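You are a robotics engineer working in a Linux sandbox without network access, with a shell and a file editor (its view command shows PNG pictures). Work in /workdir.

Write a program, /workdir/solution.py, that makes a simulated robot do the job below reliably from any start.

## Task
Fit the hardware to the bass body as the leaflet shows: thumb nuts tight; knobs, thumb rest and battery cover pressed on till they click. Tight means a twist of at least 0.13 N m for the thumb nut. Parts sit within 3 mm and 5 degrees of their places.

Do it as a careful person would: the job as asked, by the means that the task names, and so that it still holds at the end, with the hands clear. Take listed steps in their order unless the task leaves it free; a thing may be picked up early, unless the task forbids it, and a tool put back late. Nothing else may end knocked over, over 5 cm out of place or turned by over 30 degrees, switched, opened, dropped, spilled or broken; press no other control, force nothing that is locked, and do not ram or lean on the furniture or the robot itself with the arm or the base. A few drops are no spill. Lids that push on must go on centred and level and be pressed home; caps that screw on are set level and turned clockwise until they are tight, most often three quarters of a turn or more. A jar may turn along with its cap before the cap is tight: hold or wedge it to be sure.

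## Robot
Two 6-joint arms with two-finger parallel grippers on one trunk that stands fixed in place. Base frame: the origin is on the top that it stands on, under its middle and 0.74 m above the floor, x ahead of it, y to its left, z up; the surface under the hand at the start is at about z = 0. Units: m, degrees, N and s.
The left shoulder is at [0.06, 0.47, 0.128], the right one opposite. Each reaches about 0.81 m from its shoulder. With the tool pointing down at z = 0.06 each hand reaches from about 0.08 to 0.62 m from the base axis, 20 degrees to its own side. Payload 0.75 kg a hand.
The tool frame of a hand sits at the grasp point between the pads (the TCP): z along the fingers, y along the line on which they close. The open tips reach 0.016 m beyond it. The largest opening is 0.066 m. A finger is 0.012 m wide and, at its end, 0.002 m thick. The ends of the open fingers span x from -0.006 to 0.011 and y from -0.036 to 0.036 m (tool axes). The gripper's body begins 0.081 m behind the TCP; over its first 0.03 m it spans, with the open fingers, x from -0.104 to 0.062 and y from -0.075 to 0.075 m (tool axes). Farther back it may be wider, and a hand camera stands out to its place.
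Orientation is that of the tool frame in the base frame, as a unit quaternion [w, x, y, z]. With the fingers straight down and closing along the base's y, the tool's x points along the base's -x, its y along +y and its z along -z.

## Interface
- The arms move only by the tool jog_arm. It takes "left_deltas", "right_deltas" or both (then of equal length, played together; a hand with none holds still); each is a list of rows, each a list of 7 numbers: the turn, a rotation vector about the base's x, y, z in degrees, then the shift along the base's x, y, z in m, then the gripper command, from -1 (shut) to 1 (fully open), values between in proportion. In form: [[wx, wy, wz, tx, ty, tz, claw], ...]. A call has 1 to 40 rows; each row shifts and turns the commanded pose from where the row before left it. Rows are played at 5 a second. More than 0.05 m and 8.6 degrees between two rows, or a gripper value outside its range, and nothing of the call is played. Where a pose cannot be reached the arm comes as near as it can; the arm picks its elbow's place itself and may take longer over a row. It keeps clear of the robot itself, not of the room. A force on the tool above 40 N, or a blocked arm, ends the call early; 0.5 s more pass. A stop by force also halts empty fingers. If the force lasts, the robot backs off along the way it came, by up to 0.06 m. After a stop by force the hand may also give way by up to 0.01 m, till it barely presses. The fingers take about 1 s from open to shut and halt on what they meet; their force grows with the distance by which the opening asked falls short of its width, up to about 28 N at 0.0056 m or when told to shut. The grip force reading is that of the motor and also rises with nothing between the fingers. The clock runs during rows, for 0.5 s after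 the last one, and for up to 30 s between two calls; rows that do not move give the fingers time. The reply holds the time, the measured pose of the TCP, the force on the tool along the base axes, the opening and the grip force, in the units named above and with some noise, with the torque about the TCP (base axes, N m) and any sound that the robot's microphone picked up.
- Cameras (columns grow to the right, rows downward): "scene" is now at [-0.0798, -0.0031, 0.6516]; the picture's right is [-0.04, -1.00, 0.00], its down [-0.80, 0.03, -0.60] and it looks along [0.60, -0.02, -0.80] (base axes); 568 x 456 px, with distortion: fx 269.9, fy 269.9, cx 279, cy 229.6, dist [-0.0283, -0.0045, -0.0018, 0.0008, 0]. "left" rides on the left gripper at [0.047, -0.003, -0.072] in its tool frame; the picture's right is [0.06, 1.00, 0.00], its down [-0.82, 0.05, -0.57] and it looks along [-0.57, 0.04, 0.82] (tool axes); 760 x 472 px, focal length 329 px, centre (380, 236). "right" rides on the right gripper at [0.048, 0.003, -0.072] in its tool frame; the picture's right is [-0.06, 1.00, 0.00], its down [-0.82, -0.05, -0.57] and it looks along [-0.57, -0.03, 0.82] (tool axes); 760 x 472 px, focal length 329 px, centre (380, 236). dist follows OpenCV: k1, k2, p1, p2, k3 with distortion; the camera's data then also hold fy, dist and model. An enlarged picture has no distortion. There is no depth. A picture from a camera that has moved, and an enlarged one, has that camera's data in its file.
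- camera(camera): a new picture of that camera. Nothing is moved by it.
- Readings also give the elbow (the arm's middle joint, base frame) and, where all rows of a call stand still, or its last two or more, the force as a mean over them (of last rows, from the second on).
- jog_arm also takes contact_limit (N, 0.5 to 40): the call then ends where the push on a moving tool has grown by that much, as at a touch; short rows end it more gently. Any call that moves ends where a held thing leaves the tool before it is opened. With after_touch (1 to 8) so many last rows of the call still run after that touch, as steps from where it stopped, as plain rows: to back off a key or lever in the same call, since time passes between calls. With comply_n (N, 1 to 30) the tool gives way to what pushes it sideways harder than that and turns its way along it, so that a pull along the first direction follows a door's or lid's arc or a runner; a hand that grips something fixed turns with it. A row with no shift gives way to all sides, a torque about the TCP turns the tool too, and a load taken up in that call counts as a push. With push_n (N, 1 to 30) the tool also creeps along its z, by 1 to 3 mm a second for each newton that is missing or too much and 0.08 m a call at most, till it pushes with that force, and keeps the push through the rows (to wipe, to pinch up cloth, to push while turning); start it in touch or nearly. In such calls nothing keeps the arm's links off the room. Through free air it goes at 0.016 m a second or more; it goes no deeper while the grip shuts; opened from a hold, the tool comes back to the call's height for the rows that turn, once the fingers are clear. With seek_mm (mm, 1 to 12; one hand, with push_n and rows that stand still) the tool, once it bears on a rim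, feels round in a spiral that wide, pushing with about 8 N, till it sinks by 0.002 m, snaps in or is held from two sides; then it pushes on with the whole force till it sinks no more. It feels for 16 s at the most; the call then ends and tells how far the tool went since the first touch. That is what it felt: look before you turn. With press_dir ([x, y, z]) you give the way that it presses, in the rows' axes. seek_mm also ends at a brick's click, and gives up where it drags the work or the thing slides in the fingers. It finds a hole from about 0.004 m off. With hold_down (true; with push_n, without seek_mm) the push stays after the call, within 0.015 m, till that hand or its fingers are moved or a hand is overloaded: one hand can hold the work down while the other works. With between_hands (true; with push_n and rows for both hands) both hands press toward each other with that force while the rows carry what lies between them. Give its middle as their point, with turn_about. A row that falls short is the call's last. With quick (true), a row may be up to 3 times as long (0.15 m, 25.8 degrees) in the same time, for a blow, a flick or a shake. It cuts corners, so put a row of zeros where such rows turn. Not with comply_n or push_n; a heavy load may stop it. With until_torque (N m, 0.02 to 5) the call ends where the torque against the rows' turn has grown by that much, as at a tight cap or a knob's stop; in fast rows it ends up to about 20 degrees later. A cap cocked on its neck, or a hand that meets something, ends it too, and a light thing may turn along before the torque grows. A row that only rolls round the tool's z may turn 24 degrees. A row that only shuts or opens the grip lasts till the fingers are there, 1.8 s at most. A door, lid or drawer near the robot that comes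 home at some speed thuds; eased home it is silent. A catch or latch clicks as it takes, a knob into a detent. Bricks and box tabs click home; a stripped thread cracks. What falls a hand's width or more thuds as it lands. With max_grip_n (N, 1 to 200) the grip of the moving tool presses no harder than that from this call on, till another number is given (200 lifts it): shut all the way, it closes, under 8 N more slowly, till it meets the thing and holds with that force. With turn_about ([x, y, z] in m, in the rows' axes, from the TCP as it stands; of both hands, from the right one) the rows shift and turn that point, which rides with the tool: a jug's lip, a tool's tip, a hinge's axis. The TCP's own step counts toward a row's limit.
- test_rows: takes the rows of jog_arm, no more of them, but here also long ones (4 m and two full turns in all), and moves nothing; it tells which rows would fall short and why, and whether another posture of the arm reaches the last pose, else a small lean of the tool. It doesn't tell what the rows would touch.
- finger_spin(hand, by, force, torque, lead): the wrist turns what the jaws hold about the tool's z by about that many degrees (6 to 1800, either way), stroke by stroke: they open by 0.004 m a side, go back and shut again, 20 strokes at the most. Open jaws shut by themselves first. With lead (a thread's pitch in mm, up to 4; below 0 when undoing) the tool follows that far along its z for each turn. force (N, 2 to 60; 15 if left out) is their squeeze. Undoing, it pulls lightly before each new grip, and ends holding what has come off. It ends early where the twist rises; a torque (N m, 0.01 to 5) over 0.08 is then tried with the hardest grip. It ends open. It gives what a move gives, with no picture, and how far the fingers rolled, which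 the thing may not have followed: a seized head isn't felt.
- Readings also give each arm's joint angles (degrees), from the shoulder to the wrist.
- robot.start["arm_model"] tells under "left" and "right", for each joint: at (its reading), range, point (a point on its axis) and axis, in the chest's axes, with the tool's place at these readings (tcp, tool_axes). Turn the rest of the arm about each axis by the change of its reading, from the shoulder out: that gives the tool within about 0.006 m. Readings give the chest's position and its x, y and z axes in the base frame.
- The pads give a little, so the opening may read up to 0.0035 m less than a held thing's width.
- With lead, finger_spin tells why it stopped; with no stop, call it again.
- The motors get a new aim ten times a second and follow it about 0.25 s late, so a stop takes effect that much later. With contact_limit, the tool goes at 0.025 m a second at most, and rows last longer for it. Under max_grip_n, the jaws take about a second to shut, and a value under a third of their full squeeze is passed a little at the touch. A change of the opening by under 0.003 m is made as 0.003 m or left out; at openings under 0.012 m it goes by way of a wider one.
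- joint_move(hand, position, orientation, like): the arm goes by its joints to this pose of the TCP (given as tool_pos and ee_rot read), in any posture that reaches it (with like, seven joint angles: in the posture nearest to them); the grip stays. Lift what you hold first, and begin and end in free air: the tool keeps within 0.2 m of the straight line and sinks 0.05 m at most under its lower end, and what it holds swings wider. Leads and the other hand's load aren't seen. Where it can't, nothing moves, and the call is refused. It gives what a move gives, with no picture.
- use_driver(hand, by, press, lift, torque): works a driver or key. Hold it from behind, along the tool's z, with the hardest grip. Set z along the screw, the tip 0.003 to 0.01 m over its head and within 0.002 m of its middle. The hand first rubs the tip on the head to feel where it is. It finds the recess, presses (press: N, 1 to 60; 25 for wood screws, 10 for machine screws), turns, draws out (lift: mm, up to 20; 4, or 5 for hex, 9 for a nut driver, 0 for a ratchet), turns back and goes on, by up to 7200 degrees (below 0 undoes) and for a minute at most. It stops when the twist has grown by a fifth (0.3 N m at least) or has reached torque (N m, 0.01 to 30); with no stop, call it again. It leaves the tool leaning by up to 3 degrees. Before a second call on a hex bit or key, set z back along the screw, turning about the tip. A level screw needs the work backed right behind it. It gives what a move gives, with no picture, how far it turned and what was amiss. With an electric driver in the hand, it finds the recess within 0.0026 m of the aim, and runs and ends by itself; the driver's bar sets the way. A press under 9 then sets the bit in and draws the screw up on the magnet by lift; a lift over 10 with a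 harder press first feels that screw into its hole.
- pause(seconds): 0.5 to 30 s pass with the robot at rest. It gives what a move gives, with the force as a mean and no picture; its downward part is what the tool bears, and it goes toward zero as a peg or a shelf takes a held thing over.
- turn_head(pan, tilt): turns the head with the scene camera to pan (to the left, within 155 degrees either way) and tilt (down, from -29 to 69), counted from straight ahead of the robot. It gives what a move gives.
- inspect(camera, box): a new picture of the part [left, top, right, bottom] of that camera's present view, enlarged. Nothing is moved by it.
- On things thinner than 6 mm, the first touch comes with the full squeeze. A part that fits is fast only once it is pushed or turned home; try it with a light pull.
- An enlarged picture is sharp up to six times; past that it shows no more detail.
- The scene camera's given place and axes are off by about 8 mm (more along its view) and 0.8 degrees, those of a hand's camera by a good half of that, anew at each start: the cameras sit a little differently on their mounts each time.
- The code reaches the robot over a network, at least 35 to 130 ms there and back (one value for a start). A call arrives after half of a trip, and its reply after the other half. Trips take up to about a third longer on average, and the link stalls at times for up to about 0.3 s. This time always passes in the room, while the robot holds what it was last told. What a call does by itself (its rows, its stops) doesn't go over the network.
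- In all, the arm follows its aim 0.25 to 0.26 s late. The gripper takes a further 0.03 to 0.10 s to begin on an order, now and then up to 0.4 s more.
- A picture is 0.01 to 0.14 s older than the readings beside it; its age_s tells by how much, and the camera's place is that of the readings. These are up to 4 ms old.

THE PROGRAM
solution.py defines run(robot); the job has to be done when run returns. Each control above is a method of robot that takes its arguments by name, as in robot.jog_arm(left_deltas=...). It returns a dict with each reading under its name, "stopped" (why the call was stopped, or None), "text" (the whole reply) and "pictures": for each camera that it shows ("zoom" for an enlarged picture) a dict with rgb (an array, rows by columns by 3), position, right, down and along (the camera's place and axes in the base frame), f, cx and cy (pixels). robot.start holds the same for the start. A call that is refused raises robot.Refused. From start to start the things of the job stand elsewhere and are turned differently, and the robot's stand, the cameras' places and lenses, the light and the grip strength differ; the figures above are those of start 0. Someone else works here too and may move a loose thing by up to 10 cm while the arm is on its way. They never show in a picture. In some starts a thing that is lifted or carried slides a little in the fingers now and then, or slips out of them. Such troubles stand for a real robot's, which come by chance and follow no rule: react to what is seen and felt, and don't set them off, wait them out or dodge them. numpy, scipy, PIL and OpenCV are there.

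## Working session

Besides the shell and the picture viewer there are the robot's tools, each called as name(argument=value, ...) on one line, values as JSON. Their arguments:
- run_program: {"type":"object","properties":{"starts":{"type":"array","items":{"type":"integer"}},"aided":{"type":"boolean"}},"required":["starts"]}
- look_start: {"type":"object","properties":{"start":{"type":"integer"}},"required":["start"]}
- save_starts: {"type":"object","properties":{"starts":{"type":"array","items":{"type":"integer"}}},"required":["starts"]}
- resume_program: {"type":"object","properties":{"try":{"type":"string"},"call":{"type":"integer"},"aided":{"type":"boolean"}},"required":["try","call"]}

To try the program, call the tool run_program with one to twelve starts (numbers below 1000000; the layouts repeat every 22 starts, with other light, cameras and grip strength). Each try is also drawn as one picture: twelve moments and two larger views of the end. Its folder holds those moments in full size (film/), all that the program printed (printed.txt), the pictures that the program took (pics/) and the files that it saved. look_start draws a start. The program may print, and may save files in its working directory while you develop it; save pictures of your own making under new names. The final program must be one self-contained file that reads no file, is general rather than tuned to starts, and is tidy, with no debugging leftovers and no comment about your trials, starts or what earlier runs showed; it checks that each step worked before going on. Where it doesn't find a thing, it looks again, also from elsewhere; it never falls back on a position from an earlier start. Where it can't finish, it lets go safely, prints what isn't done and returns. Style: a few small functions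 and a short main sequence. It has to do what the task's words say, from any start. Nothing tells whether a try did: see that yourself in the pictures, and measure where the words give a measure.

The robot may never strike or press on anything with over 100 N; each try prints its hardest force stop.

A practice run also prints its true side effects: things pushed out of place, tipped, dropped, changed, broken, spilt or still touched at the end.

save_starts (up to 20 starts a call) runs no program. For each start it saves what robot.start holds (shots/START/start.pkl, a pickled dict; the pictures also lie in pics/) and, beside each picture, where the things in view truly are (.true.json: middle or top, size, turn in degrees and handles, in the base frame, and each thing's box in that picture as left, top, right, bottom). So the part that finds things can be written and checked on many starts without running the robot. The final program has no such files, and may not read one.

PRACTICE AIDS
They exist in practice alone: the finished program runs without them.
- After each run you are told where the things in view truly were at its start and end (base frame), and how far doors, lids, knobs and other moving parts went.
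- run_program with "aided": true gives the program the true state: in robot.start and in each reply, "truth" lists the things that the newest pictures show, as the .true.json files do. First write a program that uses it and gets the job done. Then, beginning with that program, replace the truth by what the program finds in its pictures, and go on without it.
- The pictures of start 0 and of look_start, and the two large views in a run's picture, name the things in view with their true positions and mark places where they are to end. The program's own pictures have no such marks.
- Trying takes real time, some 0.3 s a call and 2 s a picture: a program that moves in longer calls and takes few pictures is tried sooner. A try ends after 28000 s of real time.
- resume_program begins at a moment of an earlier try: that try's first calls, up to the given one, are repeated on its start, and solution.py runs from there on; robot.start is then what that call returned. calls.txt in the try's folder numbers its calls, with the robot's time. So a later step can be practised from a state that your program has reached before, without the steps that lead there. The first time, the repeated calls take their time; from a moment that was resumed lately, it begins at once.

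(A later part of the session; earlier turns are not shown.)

```bash
cd /workdir && cat src/d_kit.py src/e_body.py
```

```text
# ---------------------------------------------------------------- the kit

# The body's frame lies on its top face in the middle of the first pickup pocket, x toward the tail.
BODY_TOP = 40.0
BODY_RIM = np.array([
    (-172, 92), (-166, 104), (-150, 112), (-87, 118), (-31, 104), (0, 102), (20, 108), (93, 132), (135, 136),
    (170, 132), (200, 122), (222, 105), (234, 60), (240, -10), (236, -63), (222, -120), (214, -130), (196, -140),
    (140, -148), (71, -138), (45, -132), (0, -113), (-30, -112), (-85, -117), (-110, -112), (-122, -99),
    (-114, -87), (-85, -79), (-75, -62), (-85, -46), (-122, -36), (-124, 0), (-122, 34), (-104, 48), (-104, 62),
    (-124, 67), (-150, 78)], float)
BODY_SLOPES = [loop(90, 64, 4, 0, -94, 0), np.array([(170, 140, 0), (245, 140, 0), (245, 20, 0)], float)]
POCKETS = [(loop(39, 101, 3, 0), 14), (loop(39, 101, 3, 0, 85), 14), (loop(49.4, 27.4, 0, 0, 99, 98), 22),
           (loop(107, 28, 3, 0, 123, -101), 13)]
STUDS = ([post(6, 0, 16, 1, x, -101) for x in (51, 195)] + [post(6, 0, 13, 1, 177, y) for y in (-58, 58)]
         + [post(5, 0, 8, 1, x, 70) for x in (-1, 31)])
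BODY = Shape([], [rim for rim, _ in POCKETS])

SHAFTS = (-38, 0, 38)
STRINGS = (-28.5, -9.5, 9.5, 28.5)
SHAPES = {
    "battery": Shape([block(45.2, 26.2, 1.5, 0, 17.5, 0.7, x=-1.6)], [loop(0, 23, 0, 17.5, x=9.9)]),
    "preamp": Shape([block(50, 26, 1, 0, 17.5, 1)], [circle(9, 17.8, x) for x in (-12, 12)]),
    "pickup": Shape([block(38, 100, 4, 0, 27.9, 1.5)], [circle(8.3, 28.2, x, y) for x in (-8.5, 8.5) for y in STRINGS]),
    "control plate": Shape([block(170, 37.8, 12, 12, 20, 0.8)] + [post(10.7, 20, 22, 0, x) for x in SHAFTS]
                           + [post(5.9, 22, 32, 0.7, x) for x in SHAFTS],
                           [circle(6.8, 20, x) for x in (-72, 72)]),
    "bridge plate": Shape([block(52, 138, 4.5, 0, 5, 0.5), block(52, 84, 2.5, 5, 12, 0.7)],
                          [circle(6.6, 5, 0, y) for y in (-58, 58)] + [loop(30.8, 14.8, 0, 12, 0, y) for y in STRINGS]),
    "thumb nut": Shape([post(13, 0, 5.5), np.vstack([post(20.2, 5.5, 14.6), circle(19, 16)])],
                       [circle(6.8, 16), circle(19, 16)], [circle(6.8, 0)]),
    "saddle": Shape([block(30, 14, 1, 0, 16.7, 1)],
                    [loop(27, 2, 0, 16.8)] + [circle(2.6, 16.8, x, y) for x in (-8, 8) for y in (-3.6, 3.6)]),
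    "knob": Shape([np.vstack([post(19.5, 0, 15.1), circle(13, 16.7), circle(5, 17.9)])],
                  [circle(19.5, 15.1)], [circle(19.5, 0), circle(6.8, 0)]),
    "thumb rest": Shape([block(52, 14, 4, 0, 14.5, 1.6)], [circle(5.7, 14.6, x) for x in (-16, 16)]),
    "battery cover": Shape([block(48, 26, 1, 0, 3.2), block(58, 36, 3, 3.2, 11.4, 1)]),
}


@dataclass(eq=False)
class Kind:
    """What is common to parts of one name. Their frame lies in the middle of their foot."""
    name: str
    colour: str
    ways: int  # turns about z in which it looks and fits the same; 0 if it is round
    places: list  # x, y and z of its foot in the body's frame
    travel: float  # how far above its place it first meets the body
    entered: float  # how far above its place it is safely on its way in
    tips: float  # height of the fingertips above its foot
    sink: float = 0.5  # how far it may slide home by itself when the fingers can follow no farther
    pocket: tuple = None  # length and width of its pocket's mouth, and how far below that its foot lies
    fixing: str = "lay"
    plate: str = None  # the plate that carries it
    pad: tuple = None  # where on its top to press, if not on the middle

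    def __post_init__(self):
        self.shape = SHAPES[self.name]
        self.points = np.vstack(self.shape.solids + [np.zeros(3)])
        self.low, self.high = self.points.min(0), self.points.max(0)
        self.size, self.middle = self.high - self.low, (self.high + self.low) / 2
        self.pad = self.pad or (0, 0, self.high[2])
        self.places = [upright(*place) for place in self.places]
        self.turns = np.array([upright(yaw=2 * np.pi * i / (self.ways or 12)) for i in range(self.ways or 12)])
        tumbles = [(0, 0), (2, 0), (1, 0), (0, 1), (-1, 0), (0, -1)][:{0: 3, 1: 6, 2: 4}[self.ways]]
        self.rests = [self.resting(turn(np.r_[quarters, 0] * np.pi / 2)) for quarters in tumbles]
        self.on_side = self.rests[2 if self.size[0] < WIDEST_GRASP else 3]

    def showing(self, height):
        """Its shape when it stands so high above its place."""
        if self.pocket is None:
            return self.shape
        return replace(self.shape, mouth=np.multiply(self.pocket, (0.5, 0.5, 1)) - height * UP)

    def resting(self, rotation):
        """Its pose when it is turned so and rests on the origin."""
        return pose_of(rotation, UP * (np.abs(rotation[2]) @ self.size / 2) - rotation @ self.middle)


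WIDEST_GRASP = 60
NUT_PITCH, NUT_DROP = 1.0, 6.2
KINDS = [
    Kind("battery", "red", 1, [(99, 98, -21)], 21, 17, 11, sink=14, pocket=(49.4, 27.4, 21)),
    Kind("preamp", "blue", 2, [(123, -101, -32)], 32, 15, 11, sink=10, pocket=(107, 28, 32)),
    Kind("pickup", "black", 2, [(0, 0, -14), (85, 0, -14)], 14, 9, 17, pocket=(39, 101, 14)),
    Kind("control plate", "pale", 2, [(123, -101, -12)], 16, 6, 11, sink=3, pad=(19, 0, 20)),
    Kind("bridge plate", "pale", 2, [(177, 0, 0)], 13, 6, 3),
    Kind("thumb nut", "brass", 0, [(51, -101, 8), (195, -101, 8), (177, -58, 5), (177, 58, 5)], 8, 7, 5.5,
         fixing="screw"),
    Kind("saddle", "brass", 2, [(177, y, 5) for y in STRINGS], 7, 4, 9, pocket=(30.8, 14.8, 7), plate="bridge plate"),
    Kind("knob", "black", 0, [(123 + x, -101, 10.5) for x in SHAFTS], 9.5, 7, 5, fixing="click", plate="control plate"),
    Kind("thumb rest", "black", 2, [(15, 70, 0)], 8, 5, 5, fixing="click"),
    Kind("battery cover", "black", 2, [(99, 98, -3.2)], 3.2, 2.6, 5.5, pocket=(49.4, 27.4, 3.2), fixing="click"),
]


@dataclass(eq=False)
class Part:
    kind: Kind
    pose: np.ndarray
    place: np.ndarray = None  # where in the body's frame it has been fitted
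    foot: float = NUT_DROP  # of a nut: how far it has still to be screwed down, counted by its turns


LEAFLET = np.array([(x, y, z) for x, z in ((0, 0), (151, 262)) for y in (-212, 212)], float)
SHOULDERS = {"left": np.array([60.0, 470.0]), "right": np.array([60.0, -470.0])}
ROBOT_FEET = [post(100, 0, 60)] + [post(diameter, 0, top, 0, *shoulder) for shoulder in SHOULDERS.values()
                                   for diameter, top in ((215, 15), (150, 80), (100, 160))]


# ---------------------------------------------------------------- finding the body

def join_tiles(tiles, pose):
    """One view made of overlapping enlarged pictures from one camera, their exposures matched."""
    f = max(tile["f"] for tile in tiles)
    boxes = [np.r_[-tile["cx"], -tile["cy"], tile["rgb"].shape[1] - tile["cx"], tile["rgb"].shape[0] - tile["cy"]]
             * f / tile["f"] for tile in tiles]
    low, high = np.min(boxes, 0)[:2], np.max(boxes, 0)[2:]
    size = tuple((high - low).astype(int))
    total, weight = np.zeros(size[::-1] + (3,), np.float32), np.full(size[::-1] + (1,), 1e-6, np.float32)
    for tile, box in zip(tiles, boxes):
        warp = np.c_[np.eye(2) * f / tile["f"], box[:2] - low]
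        rgb = cv2.warpAffine(tile["rgb"].astype(np.float32), warp, size, flags=cv2.INTER_CUBIC)
        inner = np.pad(np.ones(np.subtract(tile["rgb"].shape[:2], 6), np.uint8), 3)
        share = cv2.warpAffine(cv2.distanceTransform(inner, cv2.DIST_L1, 3), warp, size)[..., None]
        both = ((share > 1) & (weight > 1))[..., 0]
        if both.any():
            rgb *= (total[both] / weight[both]).mean(0) / rgb[both].mean(0)
        total += rgb * share
        weight += share
    view = View({"rgb": np.clip(total / weight, 0, 255).astype(np.uint8), "f": f, "cx": -low[0], "cy": -low[1]}, pose)
    view.hidden[weight[..., 0] < 1] = 1
    return view


def flatten(view, image, frame, corner, size, cell):
    """The image resampled on the plane z = 0 of a frame; columns go along its x and rows along its y."""
    lens = np.array([[view.f, 0, view.centre[0]], [0, view.f, view.centre[1]], [0, 0, 1]])
    cells = np.array([[cell, 0, corner[0]], [0, cell, corner[1]], [0, 0, 0], [0, 0, 1]])
    warp = lens @ (inverse(view.pose) @ frame)[:3] @ cells
    flat = cv2.warpPerspective(image, warp, size, flags=cv2.INTER_LINEAR | cv2.WARP_INVERSE_MAP)
    shown = cv2.warpPerspective(1 - view.hidden, warp, size, flags=cv2.INTER_NEAREST | cv2.WARP_INVERSE_MAP)
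    ahead = warp[2, 0] * np.arange(size[0]) + warp[2, 1] * np.arange(size[1])[:, None] + warp[2, 2] > 10
    return flat, (shown > 0) & ahead


def paint(image, points, corner, cell, value):
    cv2.fillPoly(image, [np.rint((points[:, :2] - corner) / cell * 8).astype(np.int32)], value, shift=3)


def guess_body(view):
    """The body's rough pose, from its amber colour and its outline."""
    corner, cell = np.array([0, -450]), 4
    flat, _ = flatten(view, view.smooth, upright(z=BODY_TOP), corner, (175, 225), cell)
    amber = np.log((flat[..., 0] + 10) / (flat[..., 2] + 10))
    amber = np.clip(amber - np.median(amber), 0, 0.4)
    rim = np.c_[BODY_RIM, np.zeros(len(BODY_RIM))]
    guesses = []
    for yaw in np.arange(0, 360, 3) * DEG:
        stamp = np.zeros((141, 141), np.float32)
        paint(stamp, carry(upright(yaw=yaw), rim), -70 * cell, cell, 1)
        stamp -= 0.7 * cv2.dilate(stamp, np.ones((13, 13)))
        _, score, _, place = cv2.minMaxLoc(cv2.filter2D(amber, -1, stamp, borderType=cv2.BORDER_CONSTANT))
        guesses.append((score, *(corner + cell * np.array(place)), BODY_TOP, yaw))
    return upright(*max(guesses)[1:])


def find_body(view):
    """The bare body's pose, from its pockets."""
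    guess = guess_body(view)
    poses = [guess @ upright(z=z, yaw=yaw * DEG) for yaw in np.arange(-4, 4.1) for z in (-15, 0, 15)]
    fits = [refine(view, BODY, pose, spread(1, 10), 3) for pose in search(view, BODY, poses, 20, 2, 4)]
    return max(fits, key=lambda fit: fit.support)


def levelled(camera, body):
    """The camera's and the body's poses, moved together so that the body lies level on the table."""
    level = upright(*body[:2, 3], BODY_TOP, yaw_of(body))
    return level @ inverse(body) @ camera, level


class Grain:
    """The wood grain of the body's top, by which any camera that sees it can be placed."""
    CORNER, SPAN = np.array([-190.0, -180.0]), np.array([470, 350])
    COARSE, FINE = 1.2, 0.4

    def __init__(self, view, body):
        self.maps = {}
        for cell in (self.COARSE, self.FINE):
            top = np.zeros((self.SPAN / cell).astype(int)[::-1], np.uint8)
            paint(top, BODY_RIM, self.CORNER, cell, 1)
            for patch in BODY_SLOPES:
                paint(top, patch, self.CORNER, cell, 0)
            top = cv2.distanceTransform(top, cv2.DIST_L2, 3) * cell > 8
            view.hide(STUDS + [rim for rim, _ in POCKETS], body, 2)
            self.maps[cell] = self.figure(view, body, cell, top)

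    def figure(self, view, body, cell, top=True):
        """The fine detail of the top as the view shows it, and where it is valid."""
        image = cv2.GaussianBlur(view.rgb[..., :2].mean(2, np.float32), (0, 0),
                                 np.clip(0.4 * cell * view.f / norm(view.pose[2, 3] - BODY_TOP), 0.3, 3))
        grey, valid = flatten(view, np.log(image + 10), body, self.CORNER, tuple((self.SPAN / cell).astype(int)), cell)
        valid = (valid & top).astype(np.float32)
        near, wide = (cv2.GaussianBlur(grey * valid, (0, 0), width / cell)
                      / (cv2.GaussianBlur(valid, (0, 0), width / cell) + 1e-6) for width in (0.4, 3))
        return (near - wide) * valid, valid

    def match(self, view, body, cell, half, reach):
        """Points of the top and the pixels at which the view shows them."""
        known, known_valid = self.maps[cell]
        seen, seen_valid = self.figure(view, body, cell, known_valid > 0 if reach < 10 else True)
        whole = cv2.blur(known_valid * seen_valid, (2 * half + 1,) * 2) > (0.97 if reach < 10 else 0.75)
        edge, pairs = half + reach, []
        places = np.argwhere(whole[edge:-edge:half, edge:-edge:half]) * half + edge
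        places = places[::len(places) // 500 + 1]
        for y, x in places:
            scores = cv2.matchTemplate(seen[y - edge:y + edge + 1, x - edge:x + edge + 1],
                                       known[y - half:y + half + 1, x - half:x + half + 1], cv2.TM_CCOEFF_NORMED)
            _, best, _, (i, j) = cv2.minMaxLoc(scores)
            if best > 0.55 and 0 < i < 2 * reach and 0 < j < 2 * reach:
                pairs.append((x, y, *(np.array([x + i, y + j]) - reach + summit(scores[j - 1:j + 2, i - 1:i + 2]))))
        pairs = np.array(pairs, float).reshape(-1, 2, 2)
        if len(pairs) >= 8:
            _, agree = cv2.findHomography(pairs[:, 0], pairs[:, 1], cv2.RANSAC, 2.0 if cell > 1 else 1.0)
            pairs = pairs[(agree.ravel() > 0) & (agree.sum() > 0.2 * len(places) or reach > 9)]
        points = np.insert(pairs * cell + self.CORNER, 2, 0, axis=2)
        return points[:, 0], view.project(carry(body, points[:, 1]))

    def search(self, view, body, reach=40):
        """The body's pose, slid and turned on its level, at which its grain agrees best with the view."""
        known, _ = self.maps[self.COARSE]
        known, edge, results = np.clip(known, -0.04, 0.04), int(reach / self.COARSE), []
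        for yaw in np.arange(-8, 8.1) * DEG:
            seen, valid = self.figure(view, body @ upright(yaw=yaw), self.COARSE)
            seen = np.clip(seen, -0.04, 0.04)
            shared, power = (cv2.matchTemplate(np.pad(image, edge), pattern, cv2.TM_CCORR)
                             for image, pattern in ((seen, known), (valid, known ** 2)))
            _, score, _, place = cv2.minMaxLoc(shared / np.sqrt(np.maximum(power, 0) + 0.2))
            results.append((score, yaw, *(np.array(place) - edge) * self.COARSE))
        _, yaw, x, y = max(results)
        return body @ upright(yaw=yaw) @ upright(x, y)

    def place_camera(self, view, body, doubt, rough=False):
        """Corrects the view's pose against the body; returns how many patches of grain agree."""
        stages = [(self.COARSE, 12, 30), (self.COARSE, 10, 6)] * rough + [(self.FINE, 10, 9), (self.FINE, 10, 4)]
        given = view.pose
        for stage in stages:
            points, pixels = self.match(view, body, *stage)
            if len(points) < 8:
                view.pose = given
                return 0
            points = carry(body, points)
            noise = 0.2 * stage[0] / self.FINE * view.scale(points.mean(0)) * max(1, np.sqrt(len(points) / 30))

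            def misses(step):
                view.pose = moved(given, step * doubt)
                return np.r_[(view.project(points) - pixels).ravel() / noise, step]

            misses(optimize.least_squares(misses, gap(view.pose, given) / doubt, loss="soft_l1").x)
        return len(points)


def summit(values):
    """Where the paraboloid through 3 x 3 values peaks, from their middle."""
    slope = np.array([values[1, 2] - values[1, 0], values[2, 1] - values[0, 1]]) / 2
    skew = (values[2, 2] + values[0, 0] - values[0, 2] - values[2, 0]) / 4
    bend = np.array([[values[1, ::2].sum(), skew], [skew, values[::2, 1].sum()]]) - np.eye(2) * 2.00001 * values[1, 1]
    return np.clip(-np.linalg.solve(bend, slope), -1, 1)
```

```bash
cd /workdir && cat src/f_parts.py src/g_arm.py
```

```text
# ---------------------------------------------------------------- finding the room and the loose parts

def find_leaflet(view):
    shape = Shape([LEAFLET])
    poses = search(view, shape, [upright(550, 0, 0, yaw * DEG) for yaw in np.arange(-15, 15.1, 1.5)], 220, 5, 4)
    fits = [refine(view, shape, pose, spread((0.1, 0.1, 3), (20, 20, 0.5)), 8) for pose in poses]
    return max(fits, key=lambda fit: fit.support)


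def find_table(view):
    """The y of the table's right and left edges and the x of its far one, each seen as a dark crease."""
    def crease(corner, size, axis):
        grey, shown = flatten(view, np.log(view.smooth.mean(2) + 10), np.eye(4), corner, size, 2)
        dip = ndimage.gaussian_filter1d(grey, 2.5, axis=1 - axis, order=2)
        dip *= ndimage.minimum_filter(shown, 15)
        return corner[axis] + 2 * np.argmax(np.clip(dip, -0.01, 0.01).mean(axis))

    return crease((250, -760), (200, 110), 1), crease((250, 480), (200, 110), 1), crease((660, -560), (90, 550), 0)


def colour_maps(view):
    """For each colour of the kit, how well each pixel has it, judged against the table around it."""
    small = cv2.resize(view.rgb, None, fx=0.25, fy=0.25, interpolation=cv2.INTER_AREA)
    covered = cv2.resize(view.hidden, small.shape[1::-1], interpolation=cv2.INTER_NEAREST)
    small = small[tuple(ndimage.distance_transform_edt(covered, return_distances=False, return_indices=True))]
    table = cv2.resize(cv2.medianBlur(small, 2 * int(view.f / 45) + 1), view.rgb.shape[1::-1])
    r, g, b = np.moveaxis(np.log((view.smooth + 10) / (table + np.float32(10))), 2, 0)
    light, cool, green = (r + g + b) / 3, b - r, g - (r + b) / 2

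    def above(value, low, high):
        return np.clip((value - low) / (high - low), 0, 1) * (view.hidden == 0)

    maps = {"black": above(-light, 0.5, 0.9) * above(cool, -0.5, -0.3) * above(-cool, -0.9, -0.6),
            "blue": above(cool, 0.6, 0.9),
            "brass": above(-cool, 0.15, 0.45) * above(green, -0.05, 0.05),
            "pale": above(cool, 0.06, 0.14) * above(light, -1.1, -0.8) * above(-cool, -0.9, -0.6),
            "red": above(-green, 0.25, 0.45) * above(-cool, 0.2, 0.5)}
    return maps


def silhouette(view, points, margin=0):
    mask = np.zeros_like(view.hidden)
    hull = cv2.convexHull(np.rint(view.project(points)).astype(np.int32))
    cv2.fillConvexPoly(mask, hull, 1)
    if margin:
        cv2.polylines(mask, [hull], True, 1, int(2 * margin * view.scale(points.mean(0))) + 1)
    return (mask > 0) & (view.hidden == 0)


def colour_match(view, kind, pose, maps):
    """Near 1 where the part's colour fills its outline and ends there."""
    colour = np.maximum(maps["red"], maps["pale"]) if kind.colour == "red" else maps[kind.colour]
    points = carry(pose, np.vstack(kind.shape.solids[:2]))
    inside = silhouette(view, points)
    around = silhouette(view, points, 5) & ~silhouette(view, points, 1.5)
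    if not inside.any() or not around.any():
        return 0.0
    return min(1.0, 0.25 + colour[inside].mean()) * (1 - colour[around].mean()) ** 2


def seeds(view, kind, maps, count):
    """The pixels around which the part's colour is thickest."""
    width = 8 if kind.colour == "red" else np.sqrt(kind.size[0] * kind.size[1]) / 3
    blur = width * view.f / 800
    density = cv2.GaussianBlur(maps[kind.colour], (0, 0), blur)
    peaks = np.argwhere((density == cv2.dilate(density, np.ones((int(2 * blur),) * 2))) & (density > 0.1))
    return peaks[np.argsort(-density[tuple(peaks.T)])[:count], ::-1]


def yaws_of(kind, step, rest=np.eye(4)):
    """Yaws that tell the poses of a resting part apart, spaced so that its ends move by about the step."""
    ways = kind.ways if abs(rest[2, 2]) > 0.5 else 1
    if not ways:
        return [0.0]
    return np.linspace(0, 2 * np.pi / ways, int(np.pi * kind.size.max() / step / ways), endpoint=False)


def find_kind(view, kind, count, maps):
    """Up to count poses of parts of one kind that stand on the table, with their scores."""
    found = []
    mark = upright(-16) if kind.colour == "red" else np.eye(4)
    for pixel in seeds(view, kind, maps, count + 6):
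        x, y, _ = view.cast(pixel, 0.7 * kind.high[2])
        poses = [upright(x, y, 0, yaw) @ mark for yaw in yaws_of(kind, 2.5)]
        poses = search(view, kind.shape, poses, 6 + kind.size[:2].max() / 4, 1.5)
        fits = [refine(view, kind.shape, pose, spread((0.1, 0.1, 4), (5, 5, 1)), 2) for pose in poses]
        found += [(fit.support * colour_match(view, kind, fit.pose, maps) * fit.seen ** 0.5, fit.pose) for fit in fits]
    best = []
    for score, pose in sorted(found, key=lambda entry: -entry[0]):
        if score > 0.25 and all(norm(pose[:2, 3] - other[:2, 3]) > 0.9 * kind.size[:2].min() for _, other in best):
            best.append((score, pose))
    return best[:count]


def find_any_way_up(view, kind, point, radius, step):
    """Fits of a part that rests or leans anyhow near a point, the likeliest first."""
    fits = []
    for rest in kind.rests:
        poses = [upright(*point, yaw) @ rest for yaw in yaws_of(kind, 2 * step, rest)]
        fits += [refine(view, kind.shape, pose, spread(4, 5), 2 * step)
                 for pose in search(view, kind.shape, poses, radius, step, 4)]
    return sorted(fits, key=lambda fit: -fit.evidence)


def find_leaning(view, kind, fit):
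    """The given fit, or a clearly better one in which the part leans."""
    pivot = pose_of(None, carry(fit.pose, kind.middle))
    fits = []
    for x, y in product((-24, -12, 0, 12, 24), repeat=2):
        leant = pivot @ twist(np.r_[x * DEG, y * DEG, 0, 0, 0, 0]) @ inverse(pivot) @ fit.pose
        fits += [refine(view, kind.shape, pose, spread(10, 8), 3) for pose in search(view, kind.shape, [leant], 6, 1, 1)]
    best = max(fits, key=lambda other: other.evidence)
    return best if best.support > fit.support + 0.08 else fit


# ---------------------------------------------------------------- the arms

UPPER_ARM, FOREARM, WRIST_TO_TCP, SHOULDER_HEIGHT = np.array([59.55, 0.0, 300.0]), 300.0, 200.0, 128.0
JOINT_LOW = np.array([-170, -100, 19, -120, 15, -170]) * DEG
JOINT_HIGH = np.array([170, 68.5, 170, 120, 122, 170]) * DEG
FULL_OPENING = 66.0
TIPS = np.array([3.2, 0.0, 15.5])
FINGERS_DOWN = np.diag([-1.0, 1.0, -1.0, 1.0])


def about(axis, angles):
    """Rotation matrices about the y axis (1) or the z axis (2), for any number of angles."""
    i, j = (2, 0) if axis == 1 else (0, 1)
    matrices = np.zeros(np.shape(angles) + (3, 3))
    matrices[..., axis, axis] = 1
    matrices[..., i, i] = matrices[..., j, j] = np.cos(angles)
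    matrices[..., j, i], matrices[..., i, j] = np.sin(angles), -np.sin(angles)
    return matrices


def forward(shoulder, joints):
    """The tool's pose, and the places of the upper arm's bend, the elbow and the wrist."""
    q = np.moveaxis(joints, -1, 0)
    upper = about(2, q[0]) @ about(1, q[1])
    fore = upper @ about(1, q[2])
    hand = fore @ about(2, q[3]) @ about(1, q[4]) @ about(2, q[5])
    elbow = shoulder + upper @ UPPER_ARM
    wrist = elbow + FOREARM * fore[..., 2]
    pose = np.zeros(hand.shape[:-2] + (4, 4))
    pose[..., :3, :3], pose[..., :3, 3], pose[..., 3, 3] = hand, wrist + WRIST_TO_TCP * hand[..., 2], 1
    return pose, (shoulder + UPPER_ARM[2] * upper[..., 2], elbow, wrist)


def solve_joints(shoulder, poses):
    """Elbow-up joint angles for tool poses; a pose that is too far gets a straight arm."""
    x, y, z = np.moveaxis(poses[..., :3, 3] - WRIST_TO_TCP * poses[..., :3, 2] - shoulder, -1, 0)
    upper, bend = norm(UPPER_ARM), np.arctan2(UPPER_ARM[0], UPPER_ARM[2])
    fold = np.arccos(np.clip((x * x + y * y + z * z - upper ** 2 - FOREARM ** 2) / (2 * upper * FOREARM), -1, 1))
    waist = np.arctan2(y, x)
    lift = np.arctan2(np.hypot(x, y), z) - np.arctan2(FOREARM * np.sin(fold), upper + FOREARM * np.cos(fold)) - bend
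    hand = np.swapaxes(about(2, waist) @ about(1, lift + fold + bend), -1, -2) @ poses[..., :3, :3]
    return np.stack([waist, lift, fold + bend, np.arctan2(hand[..., 1, 2], hand[..., 0, 2]),
                     np.arccos(np.clip(hand[..., 2, 2], -1, 1)), np.arctan2(hand[..., 2, 1], -hand[..., 2, 0])], -1)


def picture_pose(picture):
    axes = Rotation.from_matrix(np.array([picture["right"], picture["down"], picture["along"]]).T)
    return pose_of(axes.as_matrix(), 1000 * np.array(picture["position"]))


class Arm:
    """One arm. Its joints are soft, so it knows how they are read, how they sag and how they stick."""
    SAG = np.array([0, 0, 1.15, 0, -0.55, 0]) * DEG
    STICK = np.array([0.14, 0.72, 0.25, 0.15, 0.05, 0.13]) * DEG
    RUN_UP = np.array([1, 1.5, 3.5, -2.5, -3, 2]) * DEG

    def __init__(self, robot, hand):
        self.robot, self.hand = robot, hand
        self.signs = np.array([1, 1, 1, 1, 1, 1] if hand == "right" else [-1, 1, 1, -1, 1, -1])
        self.nominal_shoulder = np.r_[SHOULDERS[hand], SHOULDER_HEIGHT]
        self.shoulder, self.offsets = self.nominal_shoulder, np.zeros(6)
        self.take_reading(robot.start)
        self.mount = inverse(forward(self.shoulder, self.read)[0]) @ picture_pose(robot.start["pictures"][hand])
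        self.eye = self.mount
        self.slack, self.claw = np.zeros(6), FULL_OPENING
        self.held, self.grip = None, None
        self.aimed, self.clicks = self.tool[:3, :3], 0
        self.mishaps = []  # tool poses at which a step has failed

    def take_reading(self, reply):
        """Notes the joint angles, made more exact than they are rounded by the reading of the tool's pose."""
        self.reply, self.opening = reply, 1000 * reply[self.hand + "_grip_width"]
        rounded = np.delete(reply[self.hand + "_joint angles"], 2) * DEG * self.signs
        rotation = Rotation.from_quat(np.roll(reply[self.hand + "_ee_rot"], -1)).as_matrix()
        poses = forward(self.nominal_shoulder, rounded + np.vstack([np.zeros(6), 1e-4 * np.eye(6)]))[0]
        rates = np.array([gap(other, poses[0]) / 1e-4 / spread(0.07, 0.1) for other in poses[1:]])
        miss = gap(pose_of(rotation, 1000 * np.array(reply[self.hand + "_tool_pos"])), poses[0]) / spread(0.07, 0.1)
        self.read = rounded + np.linalg.solve(rates @ rates.T + np.eye(6) / (0.05 * DEG) ** 2, rates @ miss)

    @property
    def joints(self):
        return self.read + self.offsets

    @property
    def tool(self):
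        return forward(self.shoulder, self.joints)[0]

    def solve(self, poses):
        return solve_joints(self.shoulder, poses)

    def room_to_move(self, joints):
        """The least angle that is left to a joint's limit, as commanded or in truth."""
        both = np.stack([joints, joints - self.offsets - self.SAG])
        return np.minimum(both - JOINT_LOW, JOINT_HIGH - both).min((0, -1))

    def call(self, control, **arguments):
        try:
            self.take_reading(getattr(self.robot, control)(**arguments))
        except self.robot.Refused as refusal:
            raise Trouble(f"{control} was refused: {refusal}") from refusal
        self.clicks += any(sound in str(self.reply.get("heard")) for sound in ("snap", "click"))
        return self.reply

    def jump(self, pose):
        """Moves by the joints to a pose, as it is read."""
        orientation = np.roll(Rotation.from_matrix(pose[:3, :3]).as_quat(), 1)
        self.call("joint_move", hand=self.hand, position=(pose[:3, 3] / 1000).tolist(), orientation=orientation.tolist())
        self.aimed = pose[:3, :3]

    def play(self, steps, **options):
        """Plays steps of the commanded pose; returns whether the torque that was asked for has ended them."""
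        rows = np.insert(np.array(steps) / spread(1, 1000), 6, 2 * self.claw / FULL_OPENING - 1, axis=1).tolist()
        for step in steps:
            self.aimed = turn(step[:3]) @ self.aimed
        for first in range(0, len(rows), 40):
            stopped = self.call("jog_arm", **{self.hand + "_deltas": rows[first:first + 40]}, **options)["stopped"]
            if stopped and "torque grew" in stopped:
                return True
            if stopped:
                raise Trouble(stopped)
        return False

    def follow(self, path):
        """Moves through joint angles, one per row, allowing for the play in each joint."""
        aims, slack, last = [self.joints + self.slack * self.STICK], self.slack, self.joints
        for joints in path:
            slack = np.clip(slack + (joints - last) / self.STICK * 4, -1, 1)
            aims.append(joints + slack * self.STICK)
            last = joints
        poses = forward(self.nominal_shoulder, np.array(aims) - self.offsets - self.SAG)[0]
        self.slack, steps = slack, []
        for before, after in zip(poses, poses[1:]):
            step = gap(after, before)
            count = int(max(norm(step[:3]) / (8.4 * DEG), norm(step[3:]) / 48)) + 1
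            steps += [step / count] * count
        self.play(steps + [np.zeros(6)])

    def glide(self, goal, pace=8):
        """Moves the tool along a straight line by about pace mm a row, easing in at the end."""
        start = self.tool
        step = gap(goal, start)
        shares = eased(max(norm(step[3:]) / pace, norm(step[:3]) / (4 * DEG)))
        self.follow(self.solve(np.array([moved(start, share * step) for share in shares])))

    def settle(self, goal, within, tries=5):
        """Runs up to the goal from one side again and again till the tool stands over it within so many mm."""
        joints = self.solve(goal)
        run_up = self.RUN_UP * [1, 1, np.clip((joints[2] - JOINT_LOW[2]) / self.RUN_UP[2], 0.3, 1), 1, 1, 1]
        for attempt in range(tries):
            gain = 1 if attempt == 0 or norm(miss[3:5]) > 2 else 0.7 / np.sqrt(attempt)
            aim = self.joints + gain * (joints - self.joints)
            away = [self.joints + share * (aim - run_up - self.joints) for share in (0.5, 1, 1)]
            self.follow(away + [aim - (1 - share) * run_up for share in eased(3)])
            miss = gap(goal, self.tool)
            if norm(miss[3:5]) < within and abs(miss[5]) < 2.5 and norm(miss[:3]) < max(within, 0.6) * DEG:
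                break
        return miss

    def relax(self):
        """Brings the command to the middle of the joints' play, so that the tool stays put when it is shaken."""
        aims = np.array([self.joints + self.slack * self.STICK, self.joints])
        before, after = forward(self.nominal_shoulder, aims - self.offsets - self.SAG)[0]
        self.slack = np.zeros(6)
        self.play([gap(after, before)])

    def roll(self, angle, pace=23.5 * DEG, wait=0, **options):
        """Turns the last joint alone to an angle, after so many rows; returns whether a torque stopped it."""
        rows = int(abs(angle - self.read[5]) / pace) + 1
        axis = self.aimed[:, 2]
        stopped = self.play([np.zeros(6)] * wait + [np.r_[axis * (angle - self.read[5]) / rows, 0, 0, 0]] * rows, **options)
        if stopped:
            self.aimed = turn(axis * (self.read[5] - angle)) @ self.aimed
        return stopped

    def push(self, force, rows):
        self.play(np.zeros((rows, 6)), push_n=force, press_dir=[0, 0, -1])

    def set_opening(self, opening, **options):
        self.claw = min(opening, FULL_OPENING)
        self.play(np.zeros((1, 6)), **options)

    def look(self, around=None, zoom=1.0):
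        """A view from the hand's camera with the fingers marked as hidden; enlarged around a point if asked."""
        if zoom == 1:
            picture = self.robot.camera(camera=self.hand)["pictures"][self.hand]
        else:
            plain = View(self.robot.start["pictures"][self.hand], self.tool @ self.eye)
            picture = enlarge(self.robot, self.hand, plain.project(around), plain.rgb.shape, zoom)
        return self.view(picture)

    def view(self, picture):
        view = View(picture, self.tool @ self.eye)
        view.hide(fingers(self.opening) + knuckles(self.opening), self.tool, 0.4)
        return view


def eased(rows):
    """Shares of a way, one per row, that start gently and end slowly."""
    time = np.linspace(0, 1, int(1.5 * rows) + 3)[1:]
    return 1 - (1 - time) ** 2 * (1 + 2 * time)


def enlarge(robot, camera, pixel, shape, zoom):
    size = np.array(shape[1::-1])
    half = size / zoom / 2
    middle = np.clip(pixel, half, size - half)
    box = [int(edge) for edge in np.r_[middle - half, middle + half]]
    return robot.inspect(camera=camera, box=box)["pictures"]["zoom"]
```

```bash
cd /workdir && cat src/h_plan.py
```

```text
# ---------------------------------------------------------------- planning

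def lattice(*ranges, pitch):
    """Points that fill a box, its faces included."""
    return np.array(list(product(*[np.linspace(low, high, int(np.ceil((high - low) / pitch)) + 1)
                                   for low, high in ranges])))


RAIL_POINTS = lattice((-30, 30), (-76, 76), (-125, -80), pitch=30)
HAND_POINTS = np.vstack([RAIL_POINTS,
                         lattice((-104, -45), (-23, 23), (-150, -80), pitch=30),
                         lattice((38, 62), (-12, 12), (-90, -60), pitch=30),
                         lattice((-30, 30), (-30, 30), (-230, -150), pitch=60)])
SEEN_POINTS = lattice((-4, 44), (-120, 120), (35, 35), pitch=12)
LINK_POINTS = (np.array([(1, 0, 0), (-1, 0, 0), (0, 1, 0), (0, -1, 0), (0, 0, -1)])
               * np.array([60, 50, 35, 35, 35])[:, None, None])


def finger_points(opening):
    return np.vstack([wedge[:4] + share * (wedge[[6, 4, 7, 5]] - wedge[:4])
                      for wedge in fingers(opening) for share in (0, 0.1, 0.2, 0.35, 0.6)] + knuckles(opening))


def bulk_points(kind):
    return lattice(*zip(kind.low, kind.high), pitch=8)


class Relief:
    """The height of all that the arms must keep clear of, seen from above."""
    CORNER, CELL, SHAPE = np.array([-400.0, -900.0]), 1.5, (1200, 900)

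    def __init__(self, table, leaflet, body, parts):
        self.height = np.full(self.SHAPE, 1000, np.float32)
        right, left, far = table
        self.lay(loop(far + 385, 885 - right, 0, 0, (far - 415) / 2, (915 + right) / 2), 0)
        self.lay(loop(2000, 400, 0, 0, 0, left + 195), 2)
        self.lay(carry(body, np.c_[BODY_RIM, np.zeros(len(BODY_RIM))]), BODY_TOP)
        for patch in BODY_SLOPES:
            self.lay(carry(body, patch), BODY_TOP - 1, lower=True)
        for rim, depth in POCKETS:
            self.lay(carry(body, rim), BODY_TOP - depth, lower=True)
        for stud in STUDS:
            self.add(carry(body, stud), 1)
        for solid in ROBOT_FEET + [block(150, 80, 20, 0, 900, x=-35)]:
            self.add(solid, 5)
        for x in range(0, 200, 8):
            self.add(carry(leaflet, block(8, 424, 0, 0, min((x + 8) * 262 / 151, 262), x=x + 4)), 8)
        for part in parts:
            for solid in part.kind.shape.solids:
                self.add(carry(part.pose, solid), 3 if part.place is None else 0.3)

    def lay(self, points, height, lower=False):
        mask = np.zeros(self.SHAPE, np.uint8)
        paint(mask, points, self.CORNER, self.CELL, 1)
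        self.height[(mask > 0) & ((self.height > height) | (not lower))] = height

    def add(self, solid, margin):
        plan = solid[:, None, :2] + margin * circle(2, 0)[:, :2]
        hull = cv2.convexHull(plan.reshape(-1, 2).astype(np.float32))[:, 0]
        low = np.clip(np.floor((hull.min(0) - self.CORNER) / self.CELL).astype(int), 0, None)
        high = np.ceil((hull.max(0) - self.CORNER) / self.CELL).astype(int) + 1
        window = self.height[low[1]:high[1], low[0]:high[0]]
        mask = np.zeros(window.shape, np.uint8)
        if mask.size:
            paint(mask, hull, self.CORNER + low * self.CELL, self.CELL, 1)
            np.maximum(window, mask * np.float32(solid[:, 2].max()), out=window)

    def under(self, points):
        cells = np.rint((points[..., :2] - self.CORNER) / self.CELL).astype(int)
        return self.height[np.clip(cells[..., 1], 0, self.SHAPE[0] - 1), np.clip(cells[..., 0], 0, self.SHAPE[1] - 1)]

    def above(self, poses, points):
        """For each pose, the least height of its points over the relief."""
        points = carry(poses, points)
        return (points[..., 2] - self.under(points)).min(-1)

    def lack_of_grain(self, tools):
        """A cost for tool poses from which the hand's camera sees little of the body's bare top."""
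        patches = carry(tools, SEEN_POINTS)[..., None, :] + lattice((-9, 9), (-9, 9), (0, 0), pitch=18)
        return 15 * np.maximum(0.1 - (self.under(patches) == BODY_TOP).all(-1).mean(-1), 0)

    def clearance(self, arm, joints, load):
        """The least height over the relief of the arm's links, its hand, and the points of a load."""
        tool, (bend, elbow, wrist) = forward(arm.shoulder, joints)
        links = np.stack([bend, elbow, wrist, (2 * elbow + wrist) / 3, (elbow + 2 * wrist) / 3], -2)
        links = links[..., None, :] + LINK_POINTS
        hand = carry(tool, HAND_POINTS)
        rail = hand[..., :len(RAIL_POINTS), :]
        off_shoulder = (np.linalg.norm(rail[..., :2] - arm.shoulder[:2], axis=-1)
                        - np.interp(rail[..., 2], (130, 230, 270), (111, 80, 0)))
        return np.minimum.reduce([(links[..., 2] - self.under(links)).min((-1, -2)), off_shoulder.min(-1),
                                  (hand[..., 2] - self.under(hand)).min(-1) - 6, self.above(tool, load)])


@dataclass(eq=False)
class Grasp:
    tool: np.ndarray  # in the part's frame
    width: float
    opening: float  # of the fingers on their way to the part and from it
    off_centre: float = 0.0


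@dataclass
class Leg:
    """One carrying of a part by one arm, either to its place or to a spot from which it is taken again."""
    cost: float
    arm: Arm
    grasp: Grasp
    start: np.ndarray
    goal: np.ndarray
    final: bool = False


def tool_at(tips, yaw, lean, centre=TIPS):
    """The pose of a tool that points down, leans about its closing axis and has its tips at a point."""
    return upright(*tips, yaw) @ twist(np.r_[0, lean, 0, 0, 0, 0]) @ FINGERS_DOWN @ pose_of(None, -centre)


def fitting_grasps(kind, spare=14):
    """Grasps from above, with which the part can be fitted."""
    centre = TIPS * [kind.fixing != "screw", 1, 1]
    sides = [(0, kind.size[1]), (np.pi / 2, kind.size[0])][:2 if kind.ways else 1]
    return [Grasp(tool_at((*kind.middle[:2], kind.tips), yaw + flip, lean, centre), width, min(width + spare, FULL_OPENING))
            for yaw, width in sides if width < WIDEST_GRASP for flip in ((0, np.pi) if kind.ways == 1 else (0,))
            for lean in np.array([0, 4, -4, 8, -8, 16, -16, 24, -24, 32, -32, 40, -40]) * DEG]


def carrying_grasps(kind, spare):
    """Grasps from above; a long part may also be taken nearer to an end."""
    grasps, lengthwise = fitting_grasps(kind, spare), kind.size * (kind.size > WIDEST_GRASP)
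    return grasps + [replace(grasp, tool=pose_of(None, share * lengthwise) @ grasp.tool, off_centre=norm(share * lengthwise))
                     for grasp in grasps for share in (0.18, -0.18, 0.36, -0.36) if lengthwise.any()]


def turning_grasps(kind, spare):
    """Grasps on the part's middle from all around."""
    frames = [turn([0, 0, np.pi / 2]), np.eye(3), turn([np.pi / 2, 0, 0])]
    return [Grasp(pose_of(frame, kind.middle) @ tool_at((0, 0, 0), flip, lean) @ upright(z=2), width,
                  min(width + spare, FULL_OPENING))
            for frame, width in zip(frames, kind.size) if width < WIDEST_GRASP
            for flip in (0, np.pi) for lean in np.arange(0, 360, 11.25) * DEG]


def backed_off(tool, distance):
    return tool @ upright(z=-distance)


def lean_of(tools):
    return np.pi - tilt_of(tools)


def strain(arm, tools, rise):
    """How awkward it is to work at these tool poses and so many mm above them; infinite if out of reach."""
    joints = arm.solve(np.stack([tools, upright(z=rise) @ tools]))
    cost = np.maximum(42 - joints[1, ..., 2] / DEG, 0) / 15 + np.maximum(np.abs(joints[0, ..., 5]) / DEG - 90, 0) / 150
    for mishap in arm.mishaps:
        alike = np.sum(tools[..., :3, :3] * mishap[:3, :3], (-1, -2)) > 1 + 2 * np.cos(25 * DEG)
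        cost += 1.5 * (alike & (np.linalg.norm(tools[..., :3, 3] - mishap[:3, 3], axis=-1) < 60))
    return np.where((arm.room_to_move(joints).min(0) > 0) & (lean_of(tools) < 62 * DEG), cost, np.inf), joints[0]


def rate_grasps(relief, arm, kind, poses, grasps, fitting=False):
    """The cost of each grasp on a part that stands at each pose, and the symmetric pose that gives it."""
    poses = np.array(poses)[:, None] @ kind.turns
    tools = poses[:, None] @ np.array([grasp.tool for grasp in grasps])[:, None]
    costs, joints = strain(arm, tools, kind.travel + 5 if fitting else 12)
    costs += lean_of(tools) / DEG / (25 if not fitting else 2 if kind.fixing == "screw" else 7)
    if fitting:
        costs += relief.lack_of_grain(tools)
    for index, grasp in enumerate(grasps):
        possible = np.isfinite(costs[:, index])
        load = np.vstack([finger_points(grasp.width + 6 if fitting else grasp.opening), finger_points(grasp.width + 2)])
        clear = relief.clearance(arm, joints[:, index][possible], load) > 0.7 - kind.sink * fitting
        costs[:, index][possible] += np.where(clear, max(grasp.width - 42, 0) / 25 + grasp.off_centre / 30, np.inf)
    best = costs.argmin(2)
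    return costs.min(2), poses[np.arange(len(poses))[:, None], best]


def free_spots(relief, kind, rest, centre):
    """Poses around a point in which the part can rest free on the table or on the body, and what each costs."""
    grid = lattice(*[(middle - 190, middle + 190) for middle in centre[:2]], pitch=15)
    yaws = np.arange(0, 2 / max(kind.ways, 1), 1 / 12 if kind.ways else 2) * np.pi
    spots = np.array([upright(x, y, 0, yaw) for yaw in yaws for x, y in grid])
    spots[:, 2, 3] = relief.under(spots[:, :3, 3])
    spots = spots[np.isin(spots[:, 2, 3], (0, BODY_TOP))]
    half = np.abs(rest[:2, :3]) @ kind.size / 2
    around = lattice(*zip(-half - 8, half + 8), (0, 0), pitch=5)
    spots = spots[relief.above(spots, around) >= 0]
    borne = (relief.under(carry(spots, around)) == spots[:, 2, 3, None])
    spots = spots[borne.mean(1) >= (1 if kind.size.max() < WIDEST_GRASP else 0.7)]
    return spots @ rest, np.linalg.norm(spots[:, :2, 3] - centre[:2], axis=1) / 1000 + spots[:, 2, 3] / 100


def cheapest(costs, count):
    return [index for index in np.argsort(costs)[:count] if np.isfinite(costs[index])]


class Planner:
    """Chooses the arm and the grasp for one part's next move."""
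    RELAY_COST = 1.5

    def __init__(self, relief, arms, part):
        self.relief, self.arms, self.part, self.kind = relief, arms, part, part.kind

    def rate(self, arm, poses, grasps, fitting=False):
        return rate_grasps(self.relief, arm, self.kind, poses, grasps, fitting)

    def rate_taking(self, arm, grasps):
        """Costs and poses for taking the part where it lies."""
        return [rated[0] for rated in self.rate(arm, [self.part.pose], grasps)]

    def laying(self, arm, grasps, spots, spot_costs):
        """The best leg that takes the part with one of the grasps and sets it on one of the spots."""
        costs, starts = self.rate_taking(arm, grasps)
        chosen = cheapest(costs + lean_of(spots[0] @ np.array([grasp.tool for grasp in grasps])) ** 2, 6)
        if not chosen:
            return []
        laying, goals = self.rate(arm, spots, [grasps[index] for index in chosen])
        laying += costs[chosen] + spot_costs[:, None]
        spot, index = np.unravel_index(laying.argmin(), laying.shape)
        return [Leg(laying[spot, index], arm, grasps[chosen[index]], starts[chosen[index]], goals[spot, index])]

    def toward(self, seat, spare):
        """Legs that bring an upright part to its seat, or to a spot from which it gets there better."""
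        grasps, legs = fitting_grasps(self.kind, spare), []
        taking = {arm: self.rate_taking(arm, grasps) for arm in self.arms}
        fitting = {arm: [rated[0] for rated in self.rate(arm, [seat], grasps, True)] for arm in self.arms}
        for arm in self.arms:
            legs += [Leg(*entry, True) for entry in zip(taking[arm][0] + fitting[arm][0], [arm] * len(grasps), grasps,
                                                        taking[arm][1], fitting[arm][1])]
        least = sum(min(costs.min() for costs, _ in rated.values()) for rated in (taking, fitting))
        if min(leg.cost for leg in legs) >= least + self.RELAY_COST:
            spots, spot_costs = free_spots(self.relief, self.kind, np.eye(4), (300, 0))
            onward = np.full(len(spots), np.inf)
            for arm in self.arms:
                for index in cheapest(fitting[arm][0], 5):
                    onward = np.minimum(onward, self.rate(arm, spots, [grasps[index]])[0][:, 0] + fitting[arm][0][index])
            for arm in self.arms:
                legs += self.laying(arm, carrying_grasps(self.kind, spare), spots, spot_costs + onward + self.RELAY_COST)
        return legs

    def turning(self, rest, spare):
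        """Legs that set a fallen part down in a resting pose."""
        grasps = turning_grasps(self.kind, spare)
        spots = free_spots(self.relief, self.kind, rest, self.part.pose[:2, 3])
        return sum((self.laying(arm, grasps, *spots) for arm in self.arms), [])

    def choices(self, seat):
        if tilt_of(self.part.pose) < 5 * DEG:
            yield from (self.toward(seat, spare) for spare in (14, 7))
        yield from (self.turning(rest, spare) for rest in (np.eye(4), self.kind.on_side) for spare in (14, 7))

    def next_leg(self, seat):
        for legs in self.choices(seat):
            leg = min(legs, key=lambda leg: leg.cost, default=None)
            if leg and np.isfinite(leg.cost):
                return leg
        raise Trouble(f"no hand can take the {self.kind.name}")


def overhead(arm, tool, rise, pull):
    """Joint angles for a pose above the given one, drawn toward an easy reach by pull mm or as far as needed."""
    inward = np.r_[arm.shoulder[:2] - tool[:2, 3], 0]
    pulls = np.arange(np.clip(norm(inward) - 300, -pull, pull), 300, 10)
    joints = arm.solve(np.array([moved(tool, np.r_[0, 0, 0, rise * UP + way * inward / norm(inward)]) for way in pulls]))
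    return joints[np.argmax(joints[:, 2] > 28 * DEG)]


def within_reach(arm, tool):
    return forward(arm.shoulder, overhead(arm, tool, 0, 0))[0]


def joint_path(arm, stations):
    """Joint angles, one per row, that lead through the stations."""
    path = []
    for before, after in zip(stations, stations[1:]):
        way = norm(gap(forward(arm.shoulder, after)[0], forward(arm.shoulder, before)[0])[3:])
        rows = int(max(way / 28, np.abs(after - before).max() / (7 * DEG))) + 1
        path += [before + share * (after - before) for share in np.linspace(0, 1, rows + 1)[1:]]


def plan_route(relief, arm, goal, load):
    """The lowest path to a tool pose on which arm and load keep well clear of everything, or None."""
    ends = [arm.tool, goal]
    first, last = arm.joints, arm.solve(goal)
    lowest = [carry(end, load)[:, 2].min() for end in ends]
    routes = [[first, last]] + [
        [first] + [overhead(arm, end, max(height - low, 0), pull) for end, low in zip(ends, lowest)] + [last]
        for height, pull in ((45, 0), (62, 0), (88, 0), (45, 40), (62, 60), (110, 50), (88, 100), (150, 120), (200, 200))]
    rated = []
    for route in routes:
        path = joint_path(arm, route)
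        knots = np.vstack([first, path])
        dense = np.vstack([knots[:-1] + share * np.diff(knots, axis=0) for share in (0.25, 0.5, 0.75, 1)])
        tools = forward(arm.shoulder, dense)[0]
        from_ends = np.min([np.linalg.norm(tools[:, :3, 3] - end[:3, 3], axis=1) for end in ends], 0)
        spare = (relief.clearance(arm, dense, load) - np.minimum(0.5 * from_ends - 3, 16)).min()
        rated.append((min(spare, 0), path))
    spare, path = max(rated, key=lambda entry: entry[0])
    return path if spare > -12 else None
```

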